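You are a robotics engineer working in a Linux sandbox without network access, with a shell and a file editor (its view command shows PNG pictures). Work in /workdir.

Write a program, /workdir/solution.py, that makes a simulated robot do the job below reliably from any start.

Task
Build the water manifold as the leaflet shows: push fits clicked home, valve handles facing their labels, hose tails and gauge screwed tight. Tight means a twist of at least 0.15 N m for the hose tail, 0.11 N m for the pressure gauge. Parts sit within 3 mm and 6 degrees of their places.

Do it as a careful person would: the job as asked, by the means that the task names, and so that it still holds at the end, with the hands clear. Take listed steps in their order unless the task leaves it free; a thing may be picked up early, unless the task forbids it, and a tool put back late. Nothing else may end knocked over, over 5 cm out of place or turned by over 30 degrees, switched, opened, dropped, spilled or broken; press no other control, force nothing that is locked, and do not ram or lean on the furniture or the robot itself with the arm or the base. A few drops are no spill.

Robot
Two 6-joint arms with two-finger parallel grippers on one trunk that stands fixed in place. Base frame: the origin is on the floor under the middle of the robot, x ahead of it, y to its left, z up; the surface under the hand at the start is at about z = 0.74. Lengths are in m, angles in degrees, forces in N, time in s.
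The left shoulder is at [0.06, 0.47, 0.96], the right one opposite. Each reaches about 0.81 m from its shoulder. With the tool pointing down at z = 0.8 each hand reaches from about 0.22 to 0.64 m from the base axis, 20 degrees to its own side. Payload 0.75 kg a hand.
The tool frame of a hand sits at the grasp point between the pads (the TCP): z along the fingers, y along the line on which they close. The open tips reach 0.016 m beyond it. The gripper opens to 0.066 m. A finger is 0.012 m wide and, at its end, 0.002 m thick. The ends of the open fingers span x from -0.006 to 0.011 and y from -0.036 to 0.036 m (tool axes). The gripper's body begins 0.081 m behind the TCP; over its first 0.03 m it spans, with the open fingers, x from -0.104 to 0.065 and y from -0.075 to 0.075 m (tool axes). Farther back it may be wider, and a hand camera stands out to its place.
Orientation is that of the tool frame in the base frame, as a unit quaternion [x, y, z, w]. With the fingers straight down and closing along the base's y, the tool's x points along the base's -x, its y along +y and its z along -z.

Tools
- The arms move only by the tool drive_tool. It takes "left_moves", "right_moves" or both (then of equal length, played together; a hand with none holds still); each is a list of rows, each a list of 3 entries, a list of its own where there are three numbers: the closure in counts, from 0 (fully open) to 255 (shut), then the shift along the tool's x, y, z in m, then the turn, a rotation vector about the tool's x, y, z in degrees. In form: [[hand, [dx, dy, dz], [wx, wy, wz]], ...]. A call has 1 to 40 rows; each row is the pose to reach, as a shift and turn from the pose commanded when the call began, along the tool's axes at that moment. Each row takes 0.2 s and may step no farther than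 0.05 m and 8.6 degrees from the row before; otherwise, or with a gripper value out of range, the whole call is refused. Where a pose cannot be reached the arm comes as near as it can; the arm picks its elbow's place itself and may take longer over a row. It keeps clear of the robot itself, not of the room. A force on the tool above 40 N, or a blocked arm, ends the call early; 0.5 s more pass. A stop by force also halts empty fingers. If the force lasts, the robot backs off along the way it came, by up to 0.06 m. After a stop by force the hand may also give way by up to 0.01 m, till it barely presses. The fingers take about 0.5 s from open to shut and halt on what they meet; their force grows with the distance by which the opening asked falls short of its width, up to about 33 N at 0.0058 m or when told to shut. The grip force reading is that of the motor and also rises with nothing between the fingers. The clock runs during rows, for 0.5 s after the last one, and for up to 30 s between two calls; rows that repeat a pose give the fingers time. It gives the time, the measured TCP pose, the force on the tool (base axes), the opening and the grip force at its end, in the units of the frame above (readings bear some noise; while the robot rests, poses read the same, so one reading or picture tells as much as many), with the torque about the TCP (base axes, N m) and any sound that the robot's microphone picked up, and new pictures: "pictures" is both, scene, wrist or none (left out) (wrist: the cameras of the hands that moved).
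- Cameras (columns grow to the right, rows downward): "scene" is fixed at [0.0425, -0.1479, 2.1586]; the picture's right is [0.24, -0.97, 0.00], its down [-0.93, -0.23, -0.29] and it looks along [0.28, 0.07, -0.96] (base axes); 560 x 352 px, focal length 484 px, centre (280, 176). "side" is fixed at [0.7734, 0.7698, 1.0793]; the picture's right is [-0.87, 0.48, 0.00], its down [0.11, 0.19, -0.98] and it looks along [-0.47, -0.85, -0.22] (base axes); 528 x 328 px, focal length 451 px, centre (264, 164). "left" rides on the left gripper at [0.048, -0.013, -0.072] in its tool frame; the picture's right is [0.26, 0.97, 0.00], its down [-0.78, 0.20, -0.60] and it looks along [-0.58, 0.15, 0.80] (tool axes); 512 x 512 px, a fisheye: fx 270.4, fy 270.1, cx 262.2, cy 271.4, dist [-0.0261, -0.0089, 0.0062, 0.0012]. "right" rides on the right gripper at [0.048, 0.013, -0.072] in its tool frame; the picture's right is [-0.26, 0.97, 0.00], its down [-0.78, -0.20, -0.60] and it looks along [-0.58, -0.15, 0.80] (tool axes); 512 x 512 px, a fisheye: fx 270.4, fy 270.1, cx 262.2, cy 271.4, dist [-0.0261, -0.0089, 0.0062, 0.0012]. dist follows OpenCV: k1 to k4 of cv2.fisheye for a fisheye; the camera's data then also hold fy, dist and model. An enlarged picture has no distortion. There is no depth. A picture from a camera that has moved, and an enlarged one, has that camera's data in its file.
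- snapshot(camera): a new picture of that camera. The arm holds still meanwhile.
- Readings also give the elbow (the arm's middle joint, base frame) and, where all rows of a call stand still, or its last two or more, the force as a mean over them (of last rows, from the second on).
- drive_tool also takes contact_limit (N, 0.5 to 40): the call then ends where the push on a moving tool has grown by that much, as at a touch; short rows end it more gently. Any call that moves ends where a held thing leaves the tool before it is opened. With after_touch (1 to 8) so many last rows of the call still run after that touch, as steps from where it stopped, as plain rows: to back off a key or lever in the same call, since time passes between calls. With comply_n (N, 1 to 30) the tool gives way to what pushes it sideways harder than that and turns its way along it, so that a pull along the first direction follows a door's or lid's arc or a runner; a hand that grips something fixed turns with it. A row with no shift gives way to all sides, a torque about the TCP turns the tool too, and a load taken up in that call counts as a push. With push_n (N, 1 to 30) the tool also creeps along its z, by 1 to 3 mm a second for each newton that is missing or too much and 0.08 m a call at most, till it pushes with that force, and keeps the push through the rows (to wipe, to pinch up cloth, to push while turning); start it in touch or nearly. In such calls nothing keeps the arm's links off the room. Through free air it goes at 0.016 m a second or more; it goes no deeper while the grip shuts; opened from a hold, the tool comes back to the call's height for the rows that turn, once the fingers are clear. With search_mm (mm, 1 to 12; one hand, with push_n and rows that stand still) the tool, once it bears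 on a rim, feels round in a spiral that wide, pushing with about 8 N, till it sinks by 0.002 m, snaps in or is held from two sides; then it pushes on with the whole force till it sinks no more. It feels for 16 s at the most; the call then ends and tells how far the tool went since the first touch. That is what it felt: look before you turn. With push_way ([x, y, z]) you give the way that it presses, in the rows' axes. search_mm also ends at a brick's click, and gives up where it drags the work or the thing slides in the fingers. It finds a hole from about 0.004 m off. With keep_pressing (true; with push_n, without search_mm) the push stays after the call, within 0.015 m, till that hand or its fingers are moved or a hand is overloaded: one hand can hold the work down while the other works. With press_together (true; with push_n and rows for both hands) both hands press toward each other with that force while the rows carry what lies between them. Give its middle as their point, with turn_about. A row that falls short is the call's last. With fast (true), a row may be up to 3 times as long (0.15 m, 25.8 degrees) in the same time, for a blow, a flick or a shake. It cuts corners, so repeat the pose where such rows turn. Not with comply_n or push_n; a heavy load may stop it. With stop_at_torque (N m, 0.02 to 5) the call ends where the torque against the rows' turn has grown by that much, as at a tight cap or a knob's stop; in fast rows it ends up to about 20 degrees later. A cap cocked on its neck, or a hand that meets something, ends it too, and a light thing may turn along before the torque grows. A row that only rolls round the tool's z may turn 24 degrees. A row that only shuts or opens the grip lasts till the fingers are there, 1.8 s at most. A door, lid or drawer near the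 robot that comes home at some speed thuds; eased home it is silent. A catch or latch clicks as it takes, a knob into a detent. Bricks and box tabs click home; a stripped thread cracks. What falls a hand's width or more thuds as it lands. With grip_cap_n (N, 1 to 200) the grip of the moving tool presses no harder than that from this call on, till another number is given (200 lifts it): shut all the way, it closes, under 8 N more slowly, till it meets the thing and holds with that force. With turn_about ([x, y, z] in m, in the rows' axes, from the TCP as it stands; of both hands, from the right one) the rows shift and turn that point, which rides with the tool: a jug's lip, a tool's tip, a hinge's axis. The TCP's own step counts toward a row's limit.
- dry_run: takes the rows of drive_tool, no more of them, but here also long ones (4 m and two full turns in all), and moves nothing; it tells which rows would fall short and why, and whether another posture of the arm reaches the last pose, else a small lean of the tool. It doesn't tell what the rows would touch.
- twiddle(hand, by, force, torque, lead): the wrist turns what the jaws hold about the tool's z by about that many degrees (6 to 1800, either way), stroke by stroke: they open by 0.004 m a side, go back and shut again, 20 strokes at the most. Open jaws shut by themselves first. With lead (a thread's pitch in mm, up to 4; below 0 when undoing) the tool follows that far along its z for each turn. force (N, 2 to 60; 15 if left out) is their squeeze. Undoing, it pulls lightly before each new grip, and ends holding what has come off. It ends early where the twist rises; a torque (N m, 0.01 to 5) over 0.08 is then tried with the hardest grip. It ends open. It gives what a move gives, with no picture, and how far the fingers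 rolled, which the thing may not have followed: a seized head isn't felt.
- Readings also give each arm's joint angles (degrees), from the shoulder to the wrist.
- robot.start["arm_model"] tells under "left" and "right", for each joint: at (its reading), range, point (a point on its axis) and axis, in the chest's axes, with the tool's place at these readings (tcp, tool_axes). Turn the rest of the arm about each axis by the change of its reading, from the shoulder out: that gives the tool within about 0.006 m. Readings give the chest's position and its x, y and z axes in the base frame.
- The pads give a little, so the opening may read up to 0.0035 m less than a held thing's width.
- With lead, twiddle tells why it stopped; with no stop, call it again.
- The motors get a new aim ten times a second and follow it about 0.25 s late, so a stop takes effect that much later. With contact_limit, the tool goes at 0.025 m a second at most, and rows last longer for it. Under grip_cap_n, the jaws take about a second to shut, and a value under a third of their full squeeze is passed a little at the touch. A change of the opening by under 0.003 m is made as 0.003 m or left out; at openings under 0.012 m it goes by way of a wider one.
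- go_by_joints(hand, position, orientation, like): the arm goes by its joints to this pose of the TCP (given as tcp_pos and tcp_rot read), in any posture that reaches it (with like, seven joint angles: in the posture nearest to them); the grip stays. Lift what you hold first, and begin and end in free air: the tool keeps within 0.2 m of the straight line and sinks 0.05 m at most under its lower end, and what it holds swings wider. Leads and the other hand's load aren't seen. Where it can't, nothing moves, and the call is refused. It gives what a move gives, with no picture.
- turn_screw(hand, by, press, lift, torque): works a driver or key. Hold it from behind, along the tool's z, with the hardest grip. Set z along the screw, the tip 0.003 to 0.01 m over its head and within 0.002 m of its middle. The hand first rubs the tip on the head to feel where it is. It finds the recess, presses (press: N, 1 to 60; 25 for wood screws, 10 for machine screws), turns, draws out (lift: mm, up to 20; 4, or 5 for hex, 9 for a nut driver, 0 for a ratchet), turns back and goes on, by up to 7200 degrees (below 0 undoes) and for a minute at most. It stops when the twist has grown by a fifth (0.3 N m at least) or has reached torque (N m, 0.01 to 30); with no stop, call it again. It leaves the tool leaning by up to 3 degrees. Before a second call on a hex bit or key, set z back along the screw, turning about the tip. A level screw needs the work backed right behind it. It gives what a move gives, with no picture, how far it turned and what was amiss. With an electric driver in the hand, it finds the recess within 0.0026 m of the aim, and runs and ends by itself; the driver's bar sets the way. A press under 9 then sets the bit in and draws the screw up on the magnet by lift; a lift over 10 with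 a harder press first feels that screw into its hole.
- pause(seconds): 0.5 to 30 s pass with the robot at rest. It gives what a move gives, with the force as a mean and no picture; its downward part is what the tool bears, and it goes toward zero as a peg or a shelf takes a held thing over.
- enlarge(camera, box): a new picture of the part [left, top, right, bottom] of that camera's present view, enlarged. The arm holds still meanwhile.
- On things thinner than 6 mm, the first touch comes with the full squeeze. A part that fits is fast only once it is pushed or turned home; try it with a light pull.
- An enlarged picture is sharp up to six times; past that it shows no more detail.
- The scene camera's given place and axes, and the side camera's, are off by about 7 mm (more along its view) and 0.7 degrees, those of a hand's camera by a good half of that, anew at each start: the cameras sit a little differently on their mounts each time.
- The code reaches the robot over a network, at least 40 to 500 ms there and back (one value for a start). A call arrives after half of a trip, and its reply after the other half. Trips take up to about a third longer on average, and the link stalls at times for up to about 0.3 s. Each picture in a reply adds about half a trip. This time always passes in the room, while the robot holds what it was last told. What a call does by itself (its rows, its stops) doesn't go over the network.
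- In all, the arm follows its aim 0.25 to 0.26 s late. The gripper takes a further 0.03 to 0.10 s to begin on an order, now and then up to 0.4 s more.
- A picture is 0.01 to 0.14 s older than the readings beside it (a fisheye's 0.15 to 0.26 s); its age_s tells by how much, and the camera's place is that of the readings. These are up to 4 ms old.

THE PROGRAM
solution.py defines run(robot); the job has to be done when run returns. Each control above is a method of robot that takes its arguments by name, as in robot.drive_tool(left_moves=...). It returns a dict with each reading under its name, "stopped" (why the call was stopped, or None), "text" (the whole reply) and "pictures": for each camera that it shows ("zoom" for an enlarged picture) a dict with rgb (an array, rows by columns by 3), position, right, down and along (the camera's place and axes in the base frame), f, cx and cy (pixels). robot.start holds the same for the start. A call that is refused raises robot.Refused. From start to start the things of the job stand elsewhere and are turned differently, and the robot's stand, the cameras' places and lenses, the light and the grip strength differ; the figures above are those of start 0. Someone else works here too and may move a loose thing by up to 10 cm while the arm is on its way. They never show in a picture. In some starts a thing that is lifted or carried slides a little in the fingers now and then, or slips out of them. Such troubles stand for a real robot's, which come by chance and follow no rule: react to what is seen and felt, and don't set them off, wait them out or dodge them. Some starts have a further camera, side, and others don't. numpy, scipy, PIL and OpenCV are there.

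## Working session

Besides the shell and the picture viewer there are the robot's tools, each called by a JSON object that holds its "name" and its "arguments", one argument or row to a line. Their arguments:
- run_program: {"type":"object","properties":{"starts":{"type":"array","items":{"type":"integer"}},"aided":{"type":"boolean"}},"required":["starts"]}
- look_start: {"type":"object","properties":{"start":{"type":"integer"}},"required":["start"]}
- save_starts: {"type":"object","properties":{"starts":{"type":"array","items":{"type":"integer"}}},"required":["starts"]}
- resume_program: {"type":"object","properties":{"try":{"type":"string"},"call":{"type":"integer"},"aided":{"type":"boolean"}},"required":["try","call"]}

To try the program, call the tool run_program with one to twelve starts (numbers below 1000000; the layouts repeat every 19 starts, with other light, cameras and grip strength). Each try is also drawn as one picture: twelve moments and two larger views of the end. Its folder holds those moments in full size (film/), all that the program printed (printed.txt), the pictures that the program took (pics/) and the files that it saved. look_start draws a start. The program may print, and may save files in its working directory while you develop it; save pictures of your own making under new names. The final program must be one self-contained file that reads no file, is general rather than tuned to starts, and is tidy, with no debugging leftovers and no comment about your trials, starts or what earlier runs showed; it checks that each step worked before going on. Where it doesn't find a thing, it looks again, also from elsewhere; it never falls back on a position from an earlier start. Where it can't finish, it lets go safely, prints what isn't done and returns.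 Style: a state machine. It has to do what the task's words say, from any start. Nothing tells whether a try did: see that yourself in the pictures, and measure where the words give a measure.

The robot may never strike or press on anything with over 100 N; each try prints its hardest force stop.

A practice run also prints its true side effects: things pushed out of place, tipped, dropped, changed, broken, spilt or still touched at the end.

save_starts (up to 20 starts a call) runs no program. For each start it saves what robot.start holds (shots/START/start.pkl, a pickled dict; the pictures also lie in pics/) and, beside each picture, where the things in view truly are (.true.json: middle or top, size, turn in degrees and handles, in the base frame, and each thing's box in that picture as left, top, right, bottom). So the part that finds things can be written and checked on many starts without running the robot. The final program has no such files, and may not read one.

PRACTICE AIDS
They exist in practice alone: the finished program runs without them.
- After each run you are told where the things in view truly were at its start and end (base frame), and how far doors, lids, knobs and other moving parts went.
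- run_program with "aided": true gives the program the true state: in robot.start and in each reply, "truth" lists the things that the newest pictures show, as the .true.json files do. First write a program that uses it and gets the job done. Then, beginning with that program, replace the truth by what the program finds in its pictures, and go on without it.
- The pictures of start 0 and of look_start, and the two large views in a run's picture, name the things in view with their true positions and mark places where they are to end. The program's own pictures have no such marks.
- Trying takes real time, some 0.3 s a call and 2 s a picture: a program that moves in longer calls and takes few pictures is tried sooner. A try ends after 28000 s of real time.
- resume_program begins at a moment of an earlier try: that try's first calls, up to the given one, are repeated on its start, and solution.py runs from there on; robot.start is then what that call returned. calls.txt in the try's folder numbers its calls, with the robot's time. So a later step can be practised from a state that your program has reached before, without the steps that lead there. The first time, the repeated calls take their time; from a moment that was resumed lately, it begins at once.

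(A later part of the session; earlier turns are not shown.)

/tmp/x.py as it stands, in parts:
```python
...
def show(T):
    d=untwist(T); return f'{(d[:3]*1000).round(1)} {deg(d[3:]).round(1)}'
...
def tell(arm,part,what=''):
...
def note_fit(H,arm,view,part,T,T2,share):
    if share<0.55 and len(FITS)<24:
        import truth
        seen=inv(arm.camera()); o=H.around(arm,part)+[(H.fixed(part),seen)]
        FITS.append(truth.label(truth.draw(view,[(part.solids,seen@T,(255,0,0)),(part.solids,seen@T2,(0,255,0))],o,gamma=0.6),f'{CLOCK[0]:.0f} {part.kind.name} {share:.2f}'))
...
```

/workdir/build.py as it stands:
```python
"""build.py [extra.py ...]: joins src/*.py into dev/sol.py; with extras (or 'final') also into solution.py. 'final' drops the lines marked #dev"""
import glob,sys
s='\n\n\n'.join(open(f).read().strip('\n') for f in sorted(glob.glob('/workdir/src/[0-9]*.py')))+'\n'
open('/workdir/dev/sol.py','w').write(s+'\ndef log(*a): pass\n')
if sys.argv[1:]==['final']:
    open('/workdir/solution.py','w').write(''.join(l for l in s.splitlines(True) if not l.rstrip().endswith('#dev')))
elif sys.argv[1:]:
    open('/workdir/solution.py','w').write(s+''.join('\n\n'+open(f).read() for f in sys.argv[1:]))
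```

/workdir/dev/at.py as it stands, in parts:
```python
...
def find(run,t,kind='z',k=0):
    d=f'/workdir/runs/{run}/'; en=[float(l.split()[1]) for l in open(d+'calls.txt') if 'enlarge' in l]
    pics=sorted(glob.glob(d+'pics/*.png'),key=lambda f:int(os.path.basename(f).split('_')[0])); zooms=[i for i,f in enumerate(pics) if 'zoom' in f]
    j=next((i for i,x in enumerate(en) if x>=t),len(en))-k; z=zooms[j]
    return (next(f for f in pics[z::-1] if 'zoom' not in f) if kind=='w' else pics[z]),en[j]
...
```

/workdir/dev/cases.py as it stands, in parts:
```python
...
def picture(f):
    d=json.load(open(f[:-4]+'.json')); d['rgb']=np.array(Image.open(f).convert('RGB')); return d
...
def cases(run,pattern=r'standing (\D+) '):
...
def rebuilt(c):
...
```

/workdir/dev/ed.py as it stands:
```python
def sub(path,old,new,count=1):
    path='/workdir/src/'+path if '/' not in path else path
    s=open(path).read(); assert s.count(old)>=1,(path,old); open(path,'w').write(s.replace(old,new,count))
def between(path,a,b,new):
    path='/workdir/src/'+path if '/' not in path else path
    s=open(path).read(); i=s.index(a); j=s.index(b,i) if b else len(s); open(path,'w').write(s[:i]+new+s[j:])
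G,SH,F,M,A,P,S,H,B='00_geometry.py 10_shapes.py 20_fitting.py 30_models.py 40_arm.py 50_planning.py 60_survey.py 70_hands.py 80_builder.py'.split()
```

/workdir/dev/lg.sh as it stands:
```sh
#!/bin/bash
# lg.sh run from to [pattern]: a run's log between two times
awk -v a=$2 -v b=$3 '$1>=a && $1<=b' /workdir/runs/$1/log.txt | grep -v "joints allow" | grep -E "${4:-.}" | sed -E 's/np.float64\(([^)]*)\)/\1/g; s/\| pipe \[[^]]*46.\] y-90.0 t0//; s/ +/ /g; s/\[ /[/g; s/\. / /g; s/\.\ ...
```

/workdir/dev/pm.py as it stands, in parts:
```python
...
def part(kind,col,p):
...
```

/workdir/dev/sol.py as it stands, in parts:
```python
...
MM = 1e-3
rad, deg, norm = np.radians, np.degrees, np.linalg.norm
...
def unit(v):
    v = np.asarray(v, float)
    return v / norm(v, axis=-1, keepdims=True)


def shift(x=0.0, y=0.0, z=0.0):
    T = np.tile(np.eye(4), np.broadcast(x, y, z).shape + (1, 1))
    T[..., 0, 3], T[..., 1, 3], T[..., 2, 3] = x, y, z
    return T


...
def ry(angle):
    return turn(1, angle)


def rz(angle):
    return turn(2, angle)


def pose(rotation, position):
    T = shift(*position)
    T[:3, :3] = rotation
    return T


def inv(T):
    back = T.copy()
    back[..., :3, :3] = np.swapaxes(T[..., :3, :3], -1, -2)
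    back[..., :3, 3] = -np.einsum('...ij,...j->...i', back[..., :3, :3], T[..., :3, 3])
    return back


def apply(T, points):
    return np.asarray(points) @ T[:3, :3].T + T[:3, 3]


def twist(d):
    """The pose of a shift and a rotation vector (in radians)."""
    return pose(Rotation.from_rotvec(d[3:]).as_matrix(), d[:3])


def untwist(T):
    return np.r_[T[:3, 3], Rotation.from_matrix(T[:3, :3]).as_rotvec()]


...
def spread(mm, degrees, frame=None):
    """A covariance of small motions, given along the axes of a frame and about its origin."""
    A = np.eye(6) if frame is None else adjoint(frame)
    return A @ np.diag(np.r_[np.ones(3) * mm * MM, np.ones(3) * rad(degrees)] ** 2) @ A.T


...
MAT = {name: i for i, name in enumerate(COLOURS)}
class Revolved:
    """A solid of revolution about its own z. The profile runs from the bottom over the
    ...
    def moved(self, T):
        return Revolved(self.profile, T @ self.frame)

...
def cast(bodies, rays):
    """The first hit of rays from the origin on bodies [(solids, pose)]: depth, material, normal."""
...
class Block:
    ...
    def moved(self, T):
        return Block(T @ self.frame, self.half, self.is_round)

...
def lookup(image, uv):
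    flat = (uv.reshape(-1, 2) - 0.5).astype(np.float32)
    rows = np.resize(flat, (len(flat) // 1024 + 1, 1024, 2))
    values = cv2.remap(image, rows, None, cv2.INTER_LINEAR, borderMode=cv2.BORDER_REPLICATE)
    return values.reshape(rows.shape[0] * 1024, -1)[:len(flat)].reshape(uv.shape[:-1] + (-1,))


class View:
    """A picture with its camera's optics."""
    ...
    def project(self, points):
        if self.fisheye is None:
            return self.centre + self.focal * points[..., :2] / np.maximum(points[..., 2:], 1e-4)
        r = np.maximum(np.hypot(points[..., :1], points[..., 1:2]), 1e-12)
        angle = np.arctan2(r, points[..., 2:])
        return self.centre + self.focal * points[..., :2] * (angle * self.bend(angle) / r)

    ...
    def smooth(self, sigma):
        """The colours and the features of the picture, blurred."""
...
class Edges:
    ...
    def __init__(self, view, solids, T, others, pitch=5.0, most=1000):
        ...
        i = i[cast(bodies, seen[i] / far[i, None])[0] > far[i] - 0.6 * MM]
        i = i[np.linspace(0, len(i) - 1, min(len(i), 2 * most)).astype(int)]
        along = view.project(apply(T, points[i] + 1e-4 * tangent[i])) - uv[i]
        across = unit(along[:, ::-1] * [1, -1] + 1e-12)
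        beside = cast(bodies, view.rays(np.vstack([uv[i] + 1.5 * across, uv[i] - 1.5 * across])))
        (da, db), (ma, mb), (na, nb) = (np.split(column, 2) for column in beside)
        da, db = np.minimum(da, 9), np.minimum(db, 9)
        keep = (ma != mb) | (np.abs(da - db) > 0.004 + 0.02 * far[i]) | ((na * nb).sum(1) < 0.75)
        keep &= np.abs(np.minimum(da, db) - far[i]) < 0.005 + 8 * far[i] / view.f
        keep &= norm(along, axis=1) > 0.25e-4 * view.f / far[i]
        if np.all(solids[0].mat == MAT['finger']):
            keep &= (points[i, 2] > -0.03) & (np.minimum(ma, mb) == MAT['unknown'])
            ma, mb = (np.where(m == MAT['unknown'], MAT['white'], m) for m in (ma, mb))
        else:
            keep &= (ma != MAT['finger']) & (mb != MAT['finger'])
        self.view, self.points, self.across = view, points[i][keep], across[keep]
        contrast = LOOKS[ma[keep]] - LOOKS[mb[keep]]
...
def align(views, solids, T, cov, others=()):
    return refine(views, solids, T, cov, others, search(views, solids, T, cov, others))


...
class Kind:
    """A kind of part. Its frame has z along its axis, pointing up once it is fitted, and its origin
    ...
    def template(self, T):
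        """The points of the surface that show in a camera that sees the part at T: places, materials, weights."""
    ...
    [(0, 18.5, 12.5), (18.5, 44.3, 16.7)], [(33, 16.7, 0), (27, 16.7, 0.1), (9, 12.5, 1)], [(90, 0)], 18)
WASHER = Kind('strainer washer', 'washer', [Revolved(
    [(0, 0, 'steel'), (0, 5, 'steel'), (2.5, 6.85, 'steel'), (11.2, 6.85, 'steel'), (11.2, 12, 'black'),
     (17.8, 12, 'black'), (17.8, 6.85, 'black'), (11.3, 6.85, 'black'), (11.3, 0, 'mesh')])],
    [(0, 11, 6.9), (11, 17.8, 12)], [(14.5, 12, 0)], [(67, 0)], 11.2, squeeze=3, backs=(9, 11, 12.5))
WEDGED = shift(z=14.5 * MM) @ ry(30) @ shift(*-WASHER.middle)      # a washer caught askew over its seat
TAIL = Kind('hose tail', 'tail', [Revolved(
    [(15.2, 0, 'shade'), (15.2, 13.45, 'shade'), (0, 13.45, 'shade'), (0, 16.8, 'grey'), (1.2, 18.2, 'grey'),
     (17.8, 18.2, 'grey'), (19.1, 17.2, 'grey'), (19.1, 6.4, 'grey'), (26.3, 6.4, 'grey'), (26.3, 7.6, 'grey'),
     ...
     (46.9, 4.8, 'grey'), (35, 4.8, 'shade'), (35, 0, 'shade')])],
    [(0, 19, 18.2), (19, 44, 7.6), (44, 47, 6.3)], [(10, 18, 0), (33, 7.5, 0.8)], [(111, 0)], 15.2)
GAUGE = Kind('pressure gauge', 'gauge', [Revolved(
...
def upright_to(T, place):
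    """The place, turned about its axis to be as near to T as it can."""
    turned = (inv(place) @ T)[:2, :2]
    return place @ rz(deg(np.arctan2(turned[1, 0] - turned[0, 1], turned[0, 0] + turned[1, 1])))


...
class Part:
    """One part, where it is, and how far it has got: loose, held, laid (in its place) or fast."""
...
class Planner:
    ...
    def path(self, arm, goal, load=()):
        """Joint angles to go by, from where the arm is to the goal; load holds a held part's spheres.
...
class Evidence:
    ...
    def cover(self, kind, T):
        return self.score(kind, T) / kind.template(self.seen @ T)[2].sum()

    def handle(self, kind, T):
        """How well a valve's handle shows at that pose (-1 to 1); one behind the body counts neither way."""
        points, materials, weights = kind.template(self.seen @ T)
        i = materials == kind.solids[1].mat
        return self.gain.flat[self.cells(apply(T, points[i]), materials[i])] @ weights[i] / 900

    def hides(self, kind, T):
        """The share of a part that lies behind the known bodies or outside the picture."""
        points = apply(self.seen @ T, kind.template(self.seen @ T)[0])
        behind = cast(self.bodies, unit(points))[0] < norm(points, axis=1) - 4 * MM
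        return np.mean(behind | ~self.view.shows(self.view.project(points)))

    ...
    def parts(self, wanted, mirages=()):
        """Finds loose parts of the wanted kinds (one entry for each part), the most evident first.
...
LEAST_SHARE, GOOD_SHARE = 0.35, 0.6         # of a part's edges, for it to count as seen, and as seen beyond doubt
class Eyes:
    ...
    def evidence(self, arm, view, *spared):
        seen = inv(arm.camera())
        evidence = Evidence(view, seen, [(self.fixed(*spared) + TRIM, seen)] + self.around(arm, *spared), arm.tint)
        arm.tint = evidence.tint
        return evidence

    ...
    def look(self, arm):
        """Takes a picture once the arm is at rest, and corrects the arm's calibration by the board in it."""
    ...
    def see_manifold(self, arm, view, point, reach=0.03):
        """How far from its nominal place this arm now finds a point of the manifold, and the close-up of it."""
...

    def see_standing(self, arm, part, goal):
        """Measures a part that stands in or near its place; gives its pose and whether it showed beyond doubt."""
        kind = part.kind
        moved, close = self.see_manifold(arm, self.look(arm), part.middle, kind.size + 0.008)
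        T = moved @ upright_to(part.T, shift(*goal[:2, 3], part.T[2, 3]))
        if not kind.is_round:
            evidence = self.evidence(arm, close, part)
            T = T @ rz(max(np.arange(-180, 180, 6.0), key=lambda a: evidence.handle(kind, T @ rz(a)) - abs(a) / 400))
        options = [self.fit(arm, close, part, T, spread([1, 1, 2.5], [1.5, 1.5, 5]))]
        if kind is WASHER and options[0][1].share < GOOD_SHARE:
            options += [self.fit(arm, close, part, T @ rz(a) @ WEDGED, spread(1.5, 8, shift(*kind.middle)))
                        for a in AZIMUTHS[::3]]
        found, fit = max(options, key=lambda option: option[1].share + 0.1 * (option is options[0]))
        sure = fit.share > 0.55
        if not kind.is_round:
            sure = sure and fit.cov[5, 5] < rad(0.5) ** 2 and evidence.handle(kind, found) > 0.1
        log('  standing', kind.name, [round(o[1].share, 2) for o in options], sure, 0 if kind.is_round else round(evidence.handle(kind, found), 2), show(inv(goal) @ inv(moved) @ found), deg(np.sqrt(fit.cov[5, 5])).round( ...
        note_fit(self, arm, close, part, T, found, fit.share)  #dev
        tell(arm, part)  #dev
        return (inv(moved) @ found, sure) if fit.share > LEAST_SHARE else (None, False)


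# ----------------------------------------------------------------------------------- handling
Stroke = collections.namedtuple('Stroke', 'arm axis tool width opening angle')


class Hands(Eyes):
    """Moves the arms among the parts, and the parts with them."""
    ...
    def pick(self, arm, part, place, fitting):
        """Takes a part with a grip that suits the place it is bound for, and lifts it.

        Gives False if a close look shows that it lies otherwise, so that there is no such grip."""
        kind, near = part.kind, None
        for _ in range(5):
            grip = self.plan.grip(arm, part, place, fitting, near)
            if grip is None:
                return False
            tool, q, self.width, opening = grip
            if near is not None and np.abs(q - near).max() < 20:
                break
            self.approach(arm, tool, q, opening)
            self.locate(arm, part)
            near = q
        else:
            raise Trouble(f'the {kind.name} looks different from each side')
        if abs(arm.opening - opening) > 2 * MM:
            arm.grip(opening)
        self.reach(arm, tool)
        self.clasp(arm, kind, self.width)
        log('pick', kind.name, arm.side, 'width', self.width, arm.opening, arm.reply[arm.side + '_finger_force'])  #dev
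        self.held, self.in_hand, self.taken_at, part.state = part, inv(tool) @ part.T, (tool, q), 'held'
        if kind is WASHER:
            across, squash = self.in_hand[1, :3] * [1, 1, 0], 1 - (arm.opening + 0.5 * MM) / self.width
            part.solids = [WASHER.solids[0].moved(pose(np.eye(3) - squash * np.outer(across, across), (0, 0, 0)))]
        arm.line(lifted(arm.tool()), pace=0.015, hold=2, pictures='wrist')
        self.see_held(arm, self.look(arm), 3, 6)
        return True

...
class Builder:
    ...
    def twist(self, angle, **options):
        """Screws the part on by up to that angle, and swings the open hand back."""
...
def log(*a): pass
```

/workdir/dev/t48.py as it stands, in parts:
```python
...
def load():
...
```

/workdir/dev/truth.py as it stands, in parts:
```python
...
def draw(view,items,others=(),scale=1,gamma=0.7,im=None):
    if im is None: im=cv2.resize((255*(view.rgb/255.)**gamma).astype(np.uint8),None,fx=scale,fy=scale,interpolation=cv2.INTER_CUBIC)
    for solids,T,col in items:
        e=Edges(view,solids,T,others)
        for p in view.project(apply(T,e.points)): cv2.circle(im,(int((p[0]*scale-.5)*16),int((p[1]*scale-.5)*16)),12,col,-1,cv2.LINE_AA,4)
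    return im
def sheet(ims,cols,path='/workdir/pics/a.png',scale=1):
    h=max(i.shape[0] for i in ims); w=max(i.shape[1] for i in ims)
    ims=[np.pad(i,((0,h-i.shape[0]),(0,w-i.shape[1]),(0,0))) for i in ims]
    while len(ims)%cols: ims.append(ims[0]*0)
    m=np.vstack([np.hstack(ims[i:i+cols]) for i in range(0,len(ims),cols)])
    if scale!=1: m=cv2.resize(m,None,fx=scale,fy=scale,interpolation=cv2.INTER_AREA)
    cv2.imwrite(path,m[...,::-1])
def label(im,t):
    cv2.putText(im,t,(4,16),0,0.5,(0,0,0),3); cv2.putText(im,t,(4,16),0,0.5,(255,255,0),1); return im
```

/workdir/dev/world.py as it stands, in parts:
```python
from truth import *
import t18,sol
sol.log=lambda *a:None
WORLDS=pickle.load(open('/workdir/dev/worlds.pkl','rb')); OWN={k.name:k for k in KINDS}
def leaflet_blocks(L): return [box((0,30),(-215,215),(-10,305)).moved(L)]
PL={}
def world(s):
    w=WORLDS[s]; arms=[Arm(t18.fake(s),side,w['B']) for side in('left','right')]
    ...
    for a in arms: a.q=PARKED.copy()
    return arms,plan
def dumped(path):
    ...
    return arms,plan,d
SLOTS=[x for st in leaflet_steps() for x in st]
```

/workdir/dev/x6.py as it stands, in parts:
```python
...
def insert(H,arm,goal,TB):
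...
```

View /workdir/pics/a.png

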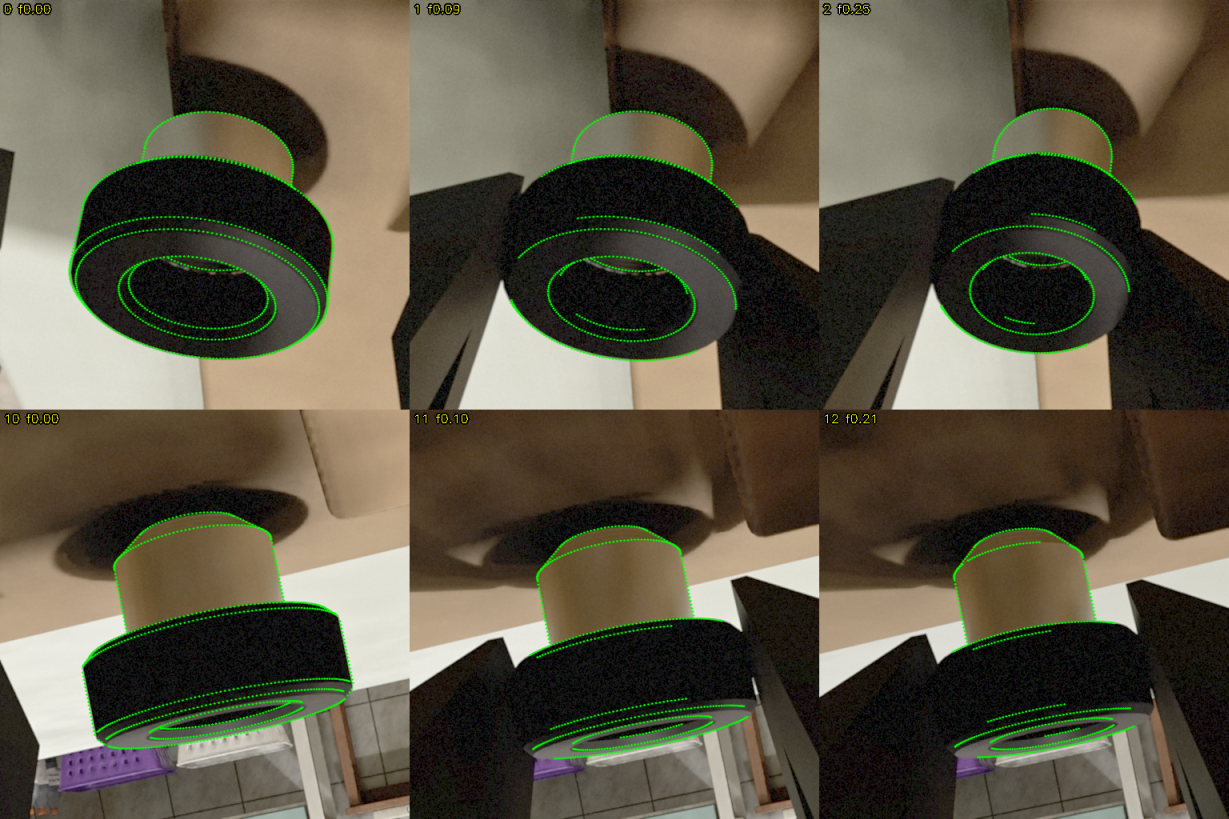

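```bash
cd /workdir && PYTHONPATH=dev python - <<'E'
from ed import *
between(M,"WASHER = Kind('strainer washer'","TAIL = Kind(",'''WASHER = Kind('strainer washer', 'washer', [Revolved(
    [(0, 0, 'steel'), (0, 4.75, 'steel'), (2.2, 7.38, 'steel'), (10.45, 7.38, 'steel'), (10.45, 11.3, 'black'),
     (11.15, 12, 'black'), (17.3, 12, 'black'), (18, 11.3, 'black'), (18, 7.2, 'black'), (17.3, 6.5, 'black'),
     (10.9, 6.5, 'black'), (10.9, 0, 'mesh')])],
    [(0, 2.2, 5), (2.2, 10.5, 7.4), (10.5, 18, 12)], [(14.5, 12, 0)], [(67, 0)], 10.45, squeeze=3, backs=(9, 11, 12.5))
WEDGED = shift(z=14.5 * MM) @ ry(30) @ shift(*-WASHER.middle)      # a washer caught askew over its seat
''')
sub(M,"[(111, 0)], 15.2)","[(111, 0)], 16.1)")
sub(H,"1 - (arm.opening + 0.5 * MM) / self.width","0.9 * max(1 - arm.opening / self.width, 0)")
E
python build.py; cat > dev/t52.py <<'E'
from t48 import *
C=load(); rnd=np.random.default_rng(0); ims=[]; allsh=[]; allsd=[]
for c in C:
    S=[WASHER.solids[0].moved(pose(np.eye(3)-0.9*max(c['full'],0)*np.outer(c['across'],c['across']),(0,0,0)))]
    T0=c['mount']@c['ih']; out=[]
    best=max((align([c['close']],S,T0@twist(rnd.multivariate_normal(np.zeros(6),spread([2,0.3,2],[0.5,3,0.5],inv(c['ih'])))),spread([4,0.5,4],[1,8,1],inv(c['ih'])),c['o2']) for k in range(4)),key=lambda f:f.share)
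    for k in range(5):
        T=best.T@twist(rnd.multivariate_normal(np.zeros(6),spread([1.2,0.3,1.2],[0.5,2,0.5],inv(c['ih']))))
        f=align([c['close']],S,T,spread([1.5,0.5,1.5],[1,3,1],inv(c['ih'])),c['o2']); out.append((f.share,1000*norm(apply(f.T,[0,0,0.003])-apply(best.T,[0,0,0.003]))))
    out=np.array(out); allsh.append(best.share); allsd+=list(out[:,1])
    print(c['name'],round(best.share,2),round(best.count),(apply(inv(c['mount'])@best.T,[0,0,0.0145])*1000).round(1),out[:,0].round(2),out[:,1].round(1),flush=True)
    if best.share<0.75 and len(ims)<8: ims.append(label(draw(c['close'],[(S,best.T,(0,255,0))],c['o2'],gamma=0.5),f"{c['name']} {best.share:.2f}"))
print(np.mean(allsh),np.percentile(allsd,[50,80,90,95]))
if ims: sheet(ims,4,'/workdir/pics/a.png',0.7)
E
cd dev && OMP_NUM_THREADS=1 timeout 570 python t52.py
```

```text
start0 428 0.65 273 [ 6.2  0.5 10.3] [0.65 0.65 0.65 0.65 0.65] [0.  0.1 0.1 0.2 0.1]
start0 498 0.64 223 [ 2.   0.  10.1] [0.63 0.64 0.63 0.64 0.64] [0. 0. 0. 0. 0.]
start0 540 0.68 196 [ 3.   0.1 12.1] [0.68 0.68 0.68 0.68 0.68] [0.1 0.1 0.  0.  0. ]
start1 574 0.68 316 [ 3.8  0.1 11.5] [0.68 0.68 0.69 0.68 0.68] [0.  0.1 0.  0.  0. ]
start1 605 0.7 348 [ 2.2  0.1 12.1] [0.7  0.7  0.7  0.71 0.7 ] [0.  0.1 0.  0.1 0. ]
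start1 642 0.77 322 [4.7 0.2 9.4] [0.77 0.77 0.77 0.77 0.77] [0.1 0.1 0.  0.1 0.1]
start11 476 0.73 305 [4.8 0.3 9.3] [0.73 0.72 0.72 0.73 0.72] [0.1 0.1 0.1 0.1 0.1]
start11 518 0.8 353 [ 3.7  0.  12. ] [0.8 0.8 0.8 0.8 0.8] [0. 0. 0. 0. 0.]
start11 556 0.73 346 [ 4.1  0.  12.1] [0.73 0.73 0.73 0.73 0.73] [0.  0.  0.  0.1 0. ]
start13 449 0.74 197 [ 2.8  0.  13.3] [0.73 0.72 0.74 0.74 0.72] [0. 0. 0. 0. 0.]
start13 491 0.77 407 [ 3.7 -0.1  8.9] [0.75 0.75 0.75 0.75 0.76] [0.2 0.2 0.2 0.2 0.1]
start13 557 0.79 132 [ 4.1  0.5 12. ] [0.78 0.78 0.8  0.78 0.68] [0.2 0.3 0.  0.1 0.3]
start13 662 0.45 168 [ 3.3  0.2 11.9] [0.45 0.45 0.45 0.45 0.45] [0.  0.1 0.1 0.1 0. ]
start14 510 0.74 335 [ 3.8  0.1 11.1] [0.74 0.74 0.74 0.74 0.74] [0.  0.  0.1 0.  0. ]
start14 543 0.73 318 [ 4.5 -0.  12. ] [0.73 0.73 0.73 0.73 0.73] [0.  0.1 0.1 0.  0. ]
start14 585 0.72 242 [ 5.2 -0.  12.2] [0.72 0.71 0.7  0.72 0.72] [0.  0.  0.  0.  0.1]
start16 576 0.68 361 [2.5 0.  9.5] [0.68 0.68 0.68 0.68 0.68] [0.1 0.1 0.  0.1 0.1]
start16 605 0.69 263 [ 3.4 -0.3  9.4] [0.68 0.68 0.68 0.68 0.68] [0.  0.1 0.  0.1 0. ]
start16 645 0.48 374 [ 7.1 -0.5  9.9] [0.45 0.48 0.48 0.47 0.49] [2.1 0.2 0.1 0.7 0.1]
start16 675 0.79 330 [ 5.2 -0.  10.6] [0.79 0.79 0.79 0.79 0.79] [0.  0.  0.1 0.  0. ]
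start3 502 0.68 341 [ 5.9  0.  11.3] [0.68 0.67 0.69 0.67 0.67] [0.  0.1 0.  0.1 0.1]
start3 575 0.65 345 [ 2.9 -0.   8.9] [0.65 0.65 0.65 0.65 0.65] [0.  0.1 0.1 0.  0. ]
start3 640 0.67 138 [ 2.5  0.1 14.3] [0.67 0.67 0.65 0.66 0.65] [0.3 0.3 0.3 0.3 0.3]
start4 517 0.5 353 [ 5.9 -0.1 10. ] [0.51 0.51 0.51 0.5  0.51] [0.1 0.  0.1 0.  0.2]
start4 549 0.76 295 [ 6.7  0.4 11. ] [0.75 0.76 0.77 0.77 0.77] [0.1 0.  0.1 0.1 0.1]
start4 584 0.63 310 [ 5.4  0.3 10.7] [0.64 0.64 0.65 0.64 0.64] [0.  0.1 0.  0.  0.2]
start7 434 0.75 278 [ 5.3 -0.4  8.3] [0.75 0.75 0.75 0.76 0.75] [0.1 0.1 0.1 0.  0. ]
start7 492 0.7 199 [ 3.   0.1 11.4] [0.7  0.7  0.7  0.7  0.71] [0.  0.  0.1 0.  0. ]
start7 522 0.83 327 [ 5.7  0.2 10. ] [0.82 0.82 0.82 0.82 0.82] [0.1 0.  0.1 0.1 0.1]
start9 471 0.66 359 [ 5.3 -0.  11.1] [0.66 0.66 0.66 0.66 0.66] [0.  0.  0.  0.1 0. ]
start9 537 0.75 211 [ 2.2  0.  11.5] [0.76 0.75 0.76 0.76 0.76] [0.1 0.  0.  0.  0. ]
start9 571 0.78 335 [5.3 0.1 9.4] [0.78 0.78 0.78 0.78 0.78] [0. 0. 0. 0. 0.]
start9 646 0.6 205 [3.3 0.3 9.5] [0.61 0.61 0.61 0.65 0.6 ] [0.4 0.3 0.3 3.2 0.1]
0.6956795731118953 [0.05 0.1  0.22 0.31]
```

```bash
cd /workdir && cat > dev/t53.py <<'E'
from cases import *
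sol.show=lambda T:str((untwist(T)*[1000,1000,1000,57,57,57]).round(1)); sol.tell=sol.note_fit=lambda *a:None
LAST=[]; sol.log=lambda *a:LAST.append(a)
for run in sys.argv[1:]:
    neg=0
    for c in cases(run):
        if 'washer' in c['kind']: H,arm,part,slot=rebuilt(c); tag='POS'
        elif 'valve' in c['kind'] and 'tail' not in c['slot'] and int(c['ck'].split('ck')[-1][:-4])<7 and neg<4:
            H,arm,valve,vs=rebuilt(c); valve.state='fast'; neg+=1; tag='neg'
            T=H.see_standing(arm,valve,vs.goal)[0]
            if T is None: continue
            valve.T=upright_to(T,valve.T)
            slot=next(s for s in SLOTS if s.kind is WASHER and s.below is vs); part=Part(WASHER,slot.goal); part.state='laid'; H.plan.parts.append(part)
        else: continue
        T,sure=H.see_standing(arm,part,slot.goal); a=[x for x in LAST if 'standing' in x[0]][-1]
        ev=H.evidence(arm,View(picture(c['zoom'])),part)
        print(tag,run[4:],c['t'],max(a[2]).round(2),len(a[2]),a[5],None if T is None else round(float(ev.cover(WASHER,T)),2),flush=True)
E
cd dev && OMP_NUM_THREADS=1 timeout 570 python t53.py 028_start0 028_start13 028_start9 028_start16 028_start3 028_start7 | sort
```

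```text
Traceback (most recent call last):
  File "/workdir/dev/t53.py", line 4, in <module>
    for run in sys.argv[1:]:
               ^^^
NameError: name 'sys' is not defined. Did you forget to import 'sys'?
```

```bash
cd /workdir/dev && sed -i '1a import sys' t53.py && OMP_NUM_THREADS=1 timeout 570 python t53.py 028_start0 028_start13 028_start9 028_start16 028_start3 028_start7 | sort
```

```text
POS start0 439.4 0.63 9 [   2.     2.     6.4   27.8   28.3 -166.9] 0.56
POS start0 510.5 0.44 9 [ 0.5 -1.3  0.8 -1.5 -0.4 -0.2] 0.2
POS start0 548.9 0.63 1 [-0.7  0.   0.5 -0.3 -0.1  1.9] 0.21
POS start13 458.9 0.62 9 [  5.6  -1.2   8.8 -45.3  -7.3 133.6] -0.01
POS start13 502.6 0.75 1 [-1.   0.1  0.7  0.4 -0.5 -0.1] 0.43
POS start13 566.4 0.55 9 [   5.6    2.2    9.5   45.8   -1.2 -132.2] -0.38
POS start13 672.1 0.66 1 [-0.6 -0.7 -0.1 -0.5 -1.7 -0. ] -0.63
POS start16 582.7 0.67 1 [ 1.1  0.3  0.9 -0.8  0.2 -0.1] 0.51
POS start16 612.6 0.63 9 [  0.8  -2.3   5.1 -16.3  21.9 129.8] 0.48
POS start16 653.8 0.63 1 [-1.   0.7  2.2  1.6  0.5 -0.3] 0.53
POS start16 685.9 0.59 9 [ 0.9 -0.7  0.9  0.3 -0.  -0.5] 0.34
POS start3 511.4 0.62 1 [-0.4  0.9  0.8  0.2  0.1  0.5] 0.43
POS start3 584.5 0.6 1 [-0.3  0.5  1.5 -1.4  0.8 -0.1] 0.29
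POS start3 653.8 0.57 9 [ 0.2  0.  -0.3  0.8 -0.8  0. ] -0.59
POS start7 443.6 0.73 1 [-0.7  2.3  1.8 -0.8  1.8 -0.3] 0.31
POS start7 501.1 0.61 1 [ 0.5  0.1  0.5  1.  -2.6  0.3] 0.3
POS start7 531.3 0.71 1 [-0.1 -1.1  0.7  0.7 -0.5 -0.2] 0.38
POS start9 481.7 0.71 1 [ 0.3  1.9  2.3 -0.7 -1.   0.6] 0.35
POS start9 547.6 0.59 9 [ 0.6 -0.1  0.6  1.8 -2.3  1.5] 0.19
POS start9 579.8 0.68 9 [   1.9    2.     5.4   26.    15.7 -131.4] 0.43
POS start9 656.7 0.57 9 [-1.4 -0.3  1.4 -0.5  0.7  0.1] 0.26
neg start0 229.6 0.38 9 [ 0.5  1.2 -6.6 -1.6  1.7 -0. ] -0.8
neg start0 250.6 0.34 9 [-2.5 -0.9 -1.   0.8 -2.4  0.1] None
neg start0 267.8 0.39 9 [   5.6    1.7    3.8   70.5   17.3 -160.4] -0.87
neg start0 315.6 0.58 9 [ -1.    6.5   1.4  22.3  28.9 -46.3] -0.83
neg start13 240.8 1.0 1 [ 0.1  0.1 -7.1  0.3 -0.2  0. ] -0.8
neg start13 261.4 0.41 9 [-1.2  0.7 -6.9  1.  -0.9  0.4] -0.87
neg start13 305.4 0.73 1 [-0.1  1.  -6.6 -0.4 -0.2 -0. ] -0.96
neg start13 328.1 0.51 9 [-1.3  0.3 -7.   1.2 -1.4  0.2] -0.9
neg start16 255.5 0.39 9 [-0.1 -1.2 -6.1  1.7 -1.1 -0.5] -0.76
neg start16 270.5 0.31 9 [  1.5   4.1   2.6  39.9  19.5 -88.2] None
neg start16 283.4 0.78 1 [-0.1  0.8 -7.2 -1.  -0.6  0. ] -0.72
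neg start16 337.8 1.0 1 [ 0.2  0.7 -6.  -0.  -0.   0. ] -1.0
neg start3 278.0 0.68 1 [ 0.8 -0.7 -7.   0.4  0.5  0. ] -0.71
neg start3 301.2 0.43 9 [-2.   1.  -4.1 -0.  -1.2  0.4] -0.93
neg start3 357.1 0.99 9 [  0.1  -1.1   4.3 -10.9  53.5  40.1] -0.97
neg start3 381.9 0.39 9 [-1.2  0.1 -6.7  0.9 -1.1 -0.1] -0.75
neg start7 221.7 0.54 9 [   6.3    0.2    4.    74.5    1.7 -162.5] -0.95
neg start7 238.3 0.42 9 [-0.8  0.  -5.7 -0.  -1.6  0. ] -0.88
neg start7 285.8 1.0 1 [ 0.1  0.7 -7.2 -0.4 -0.4 -0. ] -0.78
neg start7 305.6 0.49 9 [-1.2  0.4 -6.5  0.6 -1.9  0. ] -0.74
neg start9 277.3 0.41 9 [ -2.9  -6.4   4.  -33.9  27.6  45.9] -0.73
neg start9 298.8 0.34 9 [-1.3  0.5 -6.3 -0.6 -2.2  0.4] None
neg start9 354.3 0.6 9 [-0.5  0.7 -0.3 -0.1 -0.   0. ] -0.7
neg start9 373.5 0.46 9 [ -2.7  -6.    0.2 -20.7  26.6  92.4] -0.66
```

```bash
cd /workdir && python dev/at.py 4 0.6 028_start13:672 :566.3 :458.8 028_start3:653.7 028_start0:510.4 :548.8 028_start9:354.2 028_start3:357
```

```text
(no output)
```

View /workdir/pics/a.png

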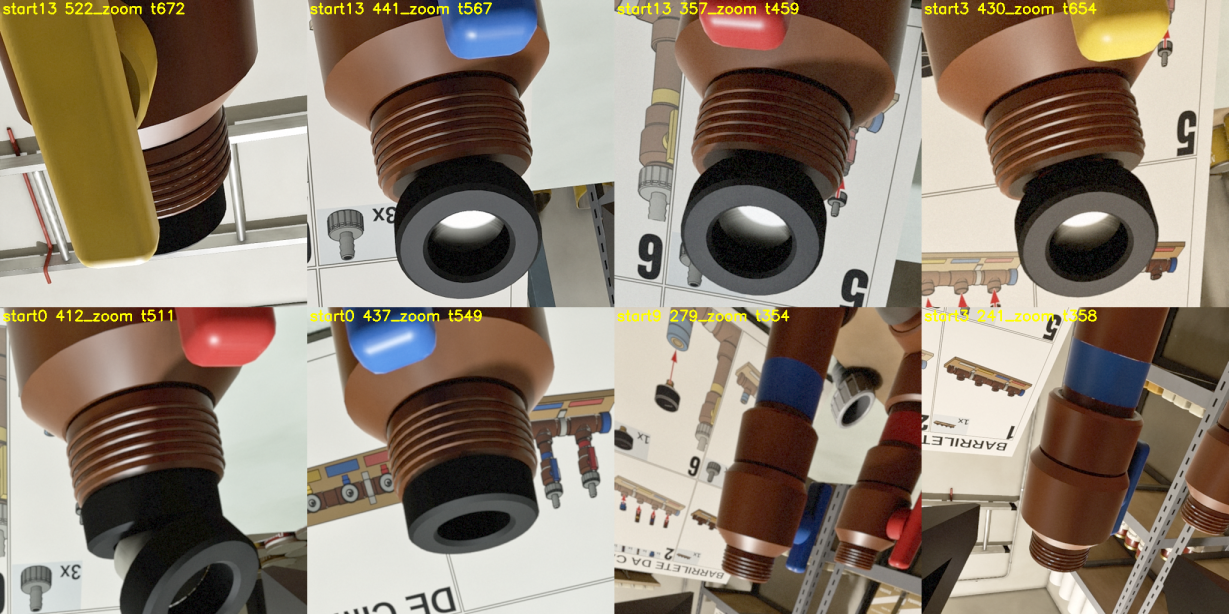

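```bash
cd /workdir && bash dev/lg.sh 028_start3 650 700 "standing|truth|TROUBLE|eased|push|lowered" | head -14; PYTHONPATH=dev python - <<'E'
from ed import *
sub(F,"        keep &= np.abs(np.minimum(da, db)","        keep &= (ma != MAT['black']) | (mb != MAT['black'])\n        keep &= np.abs(np.minimum(da, db)")
sub(M,"WEDGED = shift(z=14.5 * MM) @ ry(30) @ shift(*-WASHER.middle)      # a washer caught askew over its seat\n",
"WEDGED = [rz(azimuth + 20 * k) @ shift(MM, 0, 14.5 * MM) @ ry(tilt) @ shift(*-WASHER.middle)\n          for k, tilt in enumerate((28, 46)) for azimuth in range(0, 360, 40)]      # a washer caught askew over its seat\n")
between(H,"    def see_standing(","# ----------------------------------------------------------------------------------- handling",'''    def see_standing(self, arm, part, goal):
        """Measures a part that stands in or near its place; gives its pose and whether it showed beyond doubt."""
        kind = part.kind
        moved, close = self.see_manifold(arm, self.look(arm), part.middle, kind.size + 0.008)
        T = moved @ upright_to(part.T, shift(*goal[:2, 3], part.T[2, 3]))
        evidence = self.evidence(arm, close, part)
        if not kind.is_round:
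            T = T @ rz(max(np.arange(-180, 180, 6.0), key=lambda a: evidence.handle(kind, T @ rz(a)) - abs(a) / 400))
        options = [self.fit(arm, close, part, T, spread([1, 1, 2.5], [1.5, 1.5, 5]))]
        if kind is WASHER:
            askew = sorted((T @ wedged for wedged in WEDGED), key=lambda T: -evidence.ring(T)[0])[:5]
            options += [self.fit(arm, close, part, T, spread(1.5, 8, shift(*kind.middle))) for T in askew]
            log('  rings', [(round(fit.share, 2), *np.round(evidence.ring(T), 2)) for T, fit in options])  #dev
            options = [(T, fit) for T, fit in options if evidence.ring(T)[1] > 0.7]
        if not options:
            return None, False
        found, fit = max(options, key=lambda option: option[1].share + (kind is WASHER and evidence.ring(option[0])[0]))
        sure = fit.share > 0.55
        if not kind.is_round:
            sure = sure and fit.cov[5, 5] < rad(0.5) ** 2 and evidence.handle(kind, found) > 0.1
        log('  standing', kind.name, [round(fit.share, 2)], sure, 0 if kind.is_round else round(evidence.handle(kind, found), 2), show(inv(goal) @ inv(moved) @ found), deg(np.sqrt(fit.cov[5, 5])).round(2))  #dev
        note_fit(self, arm, close, part, T, found, fit.share)  #dev
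        tell(arm, part)  #dev
        return (inv(moved) @ found, sure) if fit.share > LEAST_SHARE else (None, False)


''')
sub(S,"    def hides(self, kind, T):",'''    def ring(self, T):
        """How well a washer's ring shows at that pose, before any background: a score, and the share that is black."""
        points, materials, weights = WASHER.template(self.seen @ T)
        points = apply(self.seen @ T, points)
        i = (materials == MAT['black']) & (cast(self.bodies, unit(points))[0] > norm(points, axis=1) - 2 * MM)
        red, _, bright = (lookup(self.view.smooth(1.2)[1], self.view.project(points)) - self.tint).T
        black = weights @ (i & (red < 0.22) & (bright < 1.36))
        return (3 * black - 2 * weights @ i) / 1000, black / max(weights @ i, 40)

    def hides(self, kind, T):''')
E
python build.py; cd dev; sed -i "s/^        ev=H.evidence.*/        r=[x for x in LAST if 'rings' in x[0]][-1][1]/; s/^        print(tag.*/        print(tag,run[4:],c['t'],T is not None and a[5],sure,' '.join('%.2f,%.2f,%.2f'%x for x in r),flush=True)/; s/a=\[x for x in LAST if 'standing' in x\[0\]\]\[-1\]/a=([x for x in LAST if 'standing' in x[0]]+[0])[-2 if T is not None else -1]/" t53.py;  OMP_NUM_THREADS=1 timeout 570 python t53.py 028_start0 028_start13 028_start9 028_start16 028_start3 028_start7 | sort
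```

```text
 653.8 standing strainer washer [0.58, 0.35, 0.39, 0.35, 0.35, 0.66, 0.66, 0.38, 0.29] True 0 [-0.3 -0.2 0.6] [1 -0.9 -0 ] 5.0
 653.8 truth | washer [13 -43 203] y170 t39 | valve [4 -43 165] y3 t0 mine [12 -42 195]
 661.4 truth | tail [-164 -53 27] y-43 t111 mine [-164 -54 30]
 684.0 lowered [0.7 0.8 11.9] [0.1 -0.4 0.3] F [0.9 1 3.3] T [0.02 0.03 -0.05]
 685.2 push 2 [0.1 -0.6 9.5] [-0.4 -0.3 -0 ] F [-0.7 -0.4 5.9] T [-0.03 -0.06 0.04]
 686.4 push 4 [-0.2 -0.4 9.2] [0.2 0.1 -0.2] F [-1.9 -3.8 5.5] T [0.01 -0.01 -0.06]
 687.6 push 6 [0.3 0.4 8.3] [0 -0.4 0.3] F [0.4 1.5 6.1] T [-0.05 -0 -0.11]
 688.7 eased [0.6 0.3 8.7] [-0.5 -0.6 0.4] F [-1.1 -2.4 3 ] T [0.01 -0.05 0.05]
 692.1 standing hose tail [0.46] False 0 [0.3 -0.1 6 ] [-1.7 2.3 15.4] 5.0
 692.1 truth | washer [14 -42 203] y170 t48 | valve [4 -43 165] y3 t0 | tail [10 -42 224] y-41 t10 mine [12 -42 218]
POS start0 439.4 [   2.2    3.     6.3   31.2   14.1 -117.3] True 0.37,0.25,0.88 0.83,0.36,0.97 0.79,0.35,0.97 0.82,0.35,0.96 0.19,0.16,0.91 0.13,0.13,0.90
POS start0 510.5 [ 0.5 -1.   0.9 -0.1 -0.4  0. ] True 0.57,0.30,0.98 0.23,0.20,0.84 0.21,0.22,0.86 0.29,0.30,0.95 0.25,0.27,0.92 0.26,0.25,0.95
POS start0 548.9 [-0.8  0.   0.4 -0.7 -1.2  0. ] True 0.87,0.28,0.95 0.18,0.06,0.76 0.26,0.01,0.67 0.22,0.08,0.79 0.15,0.09,0.81 0.28,0.11,0.76
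POS start13 458.9 [  5.9  -1.    8.9 -51.6  -0.4 153.4] True 0.39,0.20,0.86 0.68,0.38,1.00 0.68,0.38,0.99 0.21,0.25,1.00 0.33,0.35,0.96 0.52,0.36,0.97
POS start13 502.6 [-0.9  0.   0.7  0.3 -0.9 -0.2] True 0.84,0.36,0.97 0.37,0.26,0.89 0.28,0.08,0.74 0.55,0.30,0.92 0.19,0.12,0.77 0.30,0.12,0.82
POS start13 566.4 [   5.7    2.1    9.7   51.9    8.8 -153.2] True 0.62,0.13,0.83 0.65,0.38,0.99 0.44,0.36,0.97 0.41,0.35,0.96 0.31,0.31,0.94 0.24,0.25,1.00
POS start13 672.1 [ 0.  -0.4  0.2  0.9  0.   0. ] True 0.99,0.04,0.81 0.85,0.04,0.82 0.84,0.04,0.85 0.54,0.01,0.72 0.71,0.05,0.86 0.88,0.07,0.89
POS start16 582.7 [ 0.9  0.1  0.8 -1.9  1.   0.1] True 0.85,0.34,0.95 0.27,0.14,0.79 0.28,0.18,0.83 0.25,0.01,0.68 0.29,0.19,0.83 0.33,0.17,0.81
POS start16 612.6 [  0.8  -2.4   5.3 -22.6  11.9  80.8] True 0.30,0.24,0.88 0.77,0.37,0.98 0.63,0.34,0.96 0.78,0.36,0.97 0.19,0.22,0.99 0.20,0.11,0.80
POS start16 653.8 [-0.3  0.1  1.4 -0.3 -1.6 -0.4] True 0.86,0.33,0.95 0.45,0.21,0.86 0.42,0.18,0.84 0.46,0.18,0.82 0.59,0.28,0.91 0.53,0.21,0.85
POS start16 685.9 [ 0.8 -0.8  0.9  0.3  0.2 -0.9] True 0.66,0.36,0.98 0.11,0.26,0.91 0.31,0.30,0.92 0.19,0.19,0.83 0.33,0.33,0.95 0.32,0.15,0.79
POS start3 511.4 [-0.5  1.   1.2 -0.4 -1.1  0.3] True 0.74,0.35,0.97 0.36,0.17,0.82 0.49,0.30,0.92 0.34,0.21,0.88 0.41,0.20,0.84 0.48,0.25,0.88
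POS start3 584.5 [-0.1  0.7  1.8 -1.8 -1.   0.1] True 0.81,0.33,0.94 0.85,0.27,0.90 0.41,0.18,0.84 0.44,0.16,0.80 0.40,0.16,0.80 0.31,0.24,0.87
POS start3 653.8 False False 0.46,-0.08,0.55 0.41,-0.19,0.40 0.33,-0.05,0.60 0.28,-0.06,0.56 0.66,-0.15,0.54 0.34,-0.10,0.56
POS start7 443.6 [-0.2  1.6  1.2 -1.6  1.4  0.6] True 0.82,0.36,0.98 0.27,0.11,0.76 0.27,0.11,0.77 0.21,0.13,0.84 0.69,0.35,0.97 0.28,0.27,0.92
POS start7 501.1 [-0.  -0.1  0.8  1.  -1.9  2.4] True 0.72,0.31,0.95 0.16,0.03,0.70 0.24,0.13,0.86 0.25,0.19,0.84 0.17,0.11,0.83 0.23,0.07,0.72
POS start7 531.3 [-0.1 -1.1  0.7  0.6 -0.5 -0.2] True 0.86,0.36,0.98 0.21,0.09,0.75 0.20,0.05,0.71 0.42,0.18,0.82 0.21,0.27,0.92 0.52,0.35,0.96
POS start9 481.7 [ 0.2  1.7  2.1 -1.  -0.6  0.3] True 0.83,0.34,0.96 0.77,0.35,0.97 0.30,0.20,0.83 0.25,0.16,0.80 0.29,0.14,0.79 0.17,0.10,0.84
POS start9 547.6 [ 0.3 -0.4  0.8  1.5 -1.5  3.5] True 0.76,0.11,0.77 0.15,-0.03,0.61 0.23,0.02,0.69 0.33,0.04,0.74 0.27,-0.00,0.66 0.18,-0.10,0.58
POS start9 579.8 [   1.8    1.9    5.3   26.1   12.  -117.7] True 0.33,0.26,0.89 0.86,0.37,0.98 0.50,0.30,0.95 0.71,0.35,0.97 0.19,0.21,0.97 0.86,0.35,0.97
POS start9 656.7 [-0.5 -0.3  0.9 -1.1 -0.9 -0.3] True 0.69,0.31,0.95 0.27,0.09,0.82 0.26,0.09,0.83 0.21,0.19,0.83 0.20,0.17,0.87 0.22,0.14,0.90
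neg start0 229.6 [   1.7    1.2    5.7   38.4    0.3 -174.8] True 0.57,-0.42,0.14 0.57,0.16,0.93 0.47,0.22,1.00 0.59,0.17,1.00 0.26,0.24,0.98 0.20,0.19,0.97
neg start0 250.6 False False 0.26,-0.62,0.14 0.14,-0.49,0.18 0.25,-0.33,0.29 0.20,-0.48,0.21 0.15,-0.53,0.18 0.16,-0.55,0.20
neg start0 267.8 False False 0.00,-0.21,0.19 0.35,-0.30,0.05 0.37,-0.40,0.03 0.31,-0.38,0.03 0.27,-0.37,0.02 0.39,-0.58,0.03
neg start0 315.6 False False 0.00,-0.25,0.03 0.29,-0.24,0.26 0.34,-0.24,0.29 0.29,-0.33,0.23 0.43,-0.13,0.30 0.29,-0.15,0.32
neg start13 240.8 [ -1.4   4.1   6.6  19.9  24.5 -77.7] False 0.00,-0.21,0.08 0.44,0.11,0.81 0.36,0.14,0.87 0.34,0.13,0.86 0.39,0.05,0.77 0.48,0.05,0.72
neg start13 261.4 False False 0.43,-0.62,0.09 0.14,-0.49,0.11 0.10,-0.36,0.03 0.16,-0.49,0.12 0.20,-0.48,0.05 0.29,-0.64,0.10
neg start13 305.4 False False 0.00,-0.28,0.01 0.42,-0.32,0.15 0.47,-0.26,0.15 0.61,-0.21,0.21 0.43,-0.16,0.23 0.60,-0.23,0.23
neg start13 328.1 False False 0.60,-0.35,0.03 0.37,-0.10,0.50 0.52,-0.07,0.57 0.29,-0.09,0.54 0.39,-0.04,0.59 0.28,-0.14,0.44
neg start16 255.5 False False 0.45,-0.49,0.22 0.10,-0.37,0.11 0.21,-0.42,0.13 0.07,-0.58,0.07 0.05,-0.42,0.00 0.19,-0.43,0.22
neg start16 270.5 False False 0.52,-0.26,0.12 0.23,-0.44,0.01 0.20,-0.40,0.04 0.22,-0.33,0.03 0.24,-0.36,0.01 0.24,-0.37,0.04
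neg start16 283.4 False False 0.36,-0.24,0.14 0.17,-0.45,0.02 0.25,-0.38,0.02 0.23,-0.38,0.03 0.17,-0.40,0.04 0.21,-0.37,0.02
neg start16 337.8 False False 1.00,-0.00,0.00 0.44,-0.21,0.23 0.44,-0.27,0.04 0.49,-0.25,0.22 0.65,-0.12,0.06 0.31,-0.39,0.11
neg start3 278.0 False False 0.65,-0.24,0.00 0.23,-0.31,0.01 0.28,-0.38,0.00 0.30,-0.44,0.00 0.32,-0.40,0.00 0.34,-0.35,0.00
neg start3 301.2 False False 0.27,-0.63,0.13 0.40,-0.28,0.17 0.40,-0.28,0.20 0.20,-0.28,0.23 0.42,-0.31,0.19 0.40,-0.31,0.23
neg start3 357.1 False False 0.00,-0.21,0.04 0.15,-0.23,0.00 0.33,-0.22,0.01 0.00,-0.32,0.00 0.41,-0.43,0.01 0.22,-0.34,0.00
neg start3 381.9 False False 0.35,-0.53,0.18 0.19,-0.46,0.07 0.12,-0.36,0.09 0.18,-0.39,0.07 0.21,-0.34,0.14 0.08,-0.39,0.01
neg start7 221.7 False False 0.00,-0.32,0.00 0.45,-0.36,0.01 0.33,-0.39,0.00 0.36,-0.34,0.00 0.41,-0.36,0.00 0.54,-0.34,0.00
neg start7 238.3 False False 0.35,-0.61,0.12 0.15,-0.33,0.15 0.18,-0.23,0.27 0.11,-0.48,0.12 0.24,-0.45,0.12 0.20,-0.27,0.27
neg start7 285.8 False False 1.00,-0.23,0.01 0.42,-0.21,0.23 0.52,-0.36,0.14 0.38,-0.36,0.07 0.64,-0.31,0.05 0.39,-0.23,0.21
neg start7 305.6 False False 0.45,-0.53,0.18 0.19,-0.27,0.13 0.12,-0.40,0.18 0.15,-0.37,0.04 0.15,-0.29,0.18 0.19,-0.41,0.05
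neg start9 277.3 False False 0.00,0.00,0.00 0.24,-0.26,0.00 0.34,-0.27,0.05 0.10,-0.30,0.10 0.15,-0.32,0.00 0.18,-0.53,0.03
neg start9 298.8 False False 0.40,-0.53,0.19 0.15,-0.30,0.17 0.20,-0.31,0.19 0.19,-0.33,0.15 0.07,-0.37,0.11 0.22,-0.29,0.22
neg start9 354.3 False False 1.00,-0.23,0.10 0.53,-0.14,0.46 0.52,-0.13,0.46 0.49,-0.15,0.43 0.49,-0.14,0.43 0.62,-0.19,0.39
neg start9 373.5 False False 0.27,-0.45,0.26 0.14,-0.22,0.22 0.20,-0.30,0.14 0.14,-0.35,0.27 0.14,-0.29,0.29 0.18,-0.25,0.25
```

```bash
cd /workdir && python - <<'E'
import sys; sys.path.insert(0,'dev')
import at,cv2,numpy as np,pickle
for r,t,pts in (('028_start3',653.7,[(370,215),(440,310),(350,410),(300,310)]),('028_start13',566.3,[(380,200),(440,280),(340,270),(290,260)])):
    f,_=at.find(r,t); im=cv2.GaussianBlur(cv2.imread(f),(0,0),2)[...,::-1]; print([im[y,x].tolist() for y,x in pts])
    st=pickle.load(open(f'runs/{r}/ck9.pkl' if r[-2:]=='t3' else f'runs/{r}/ck8.pkl','rb')); print([a['tint'].round(2) for a in st['arms']])
E
```

```text
[[64, 58, 50], [1, 1, 1], [223, 209, 187], [4, 3, 2]]
[array([ 0.11, -0.14, -0.26], dtype=float32), array([ 0.12, -0.14, -0.27], dtype=float32)]
[[52, 53, 54], [1, 1, 1], [50, 51, 53], [2, 2, 2]]
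[array([-0.06,  0.08, -0.02], dtype=float32), array([-0.03,  0.04,  0.04], dtype=float32)]
```

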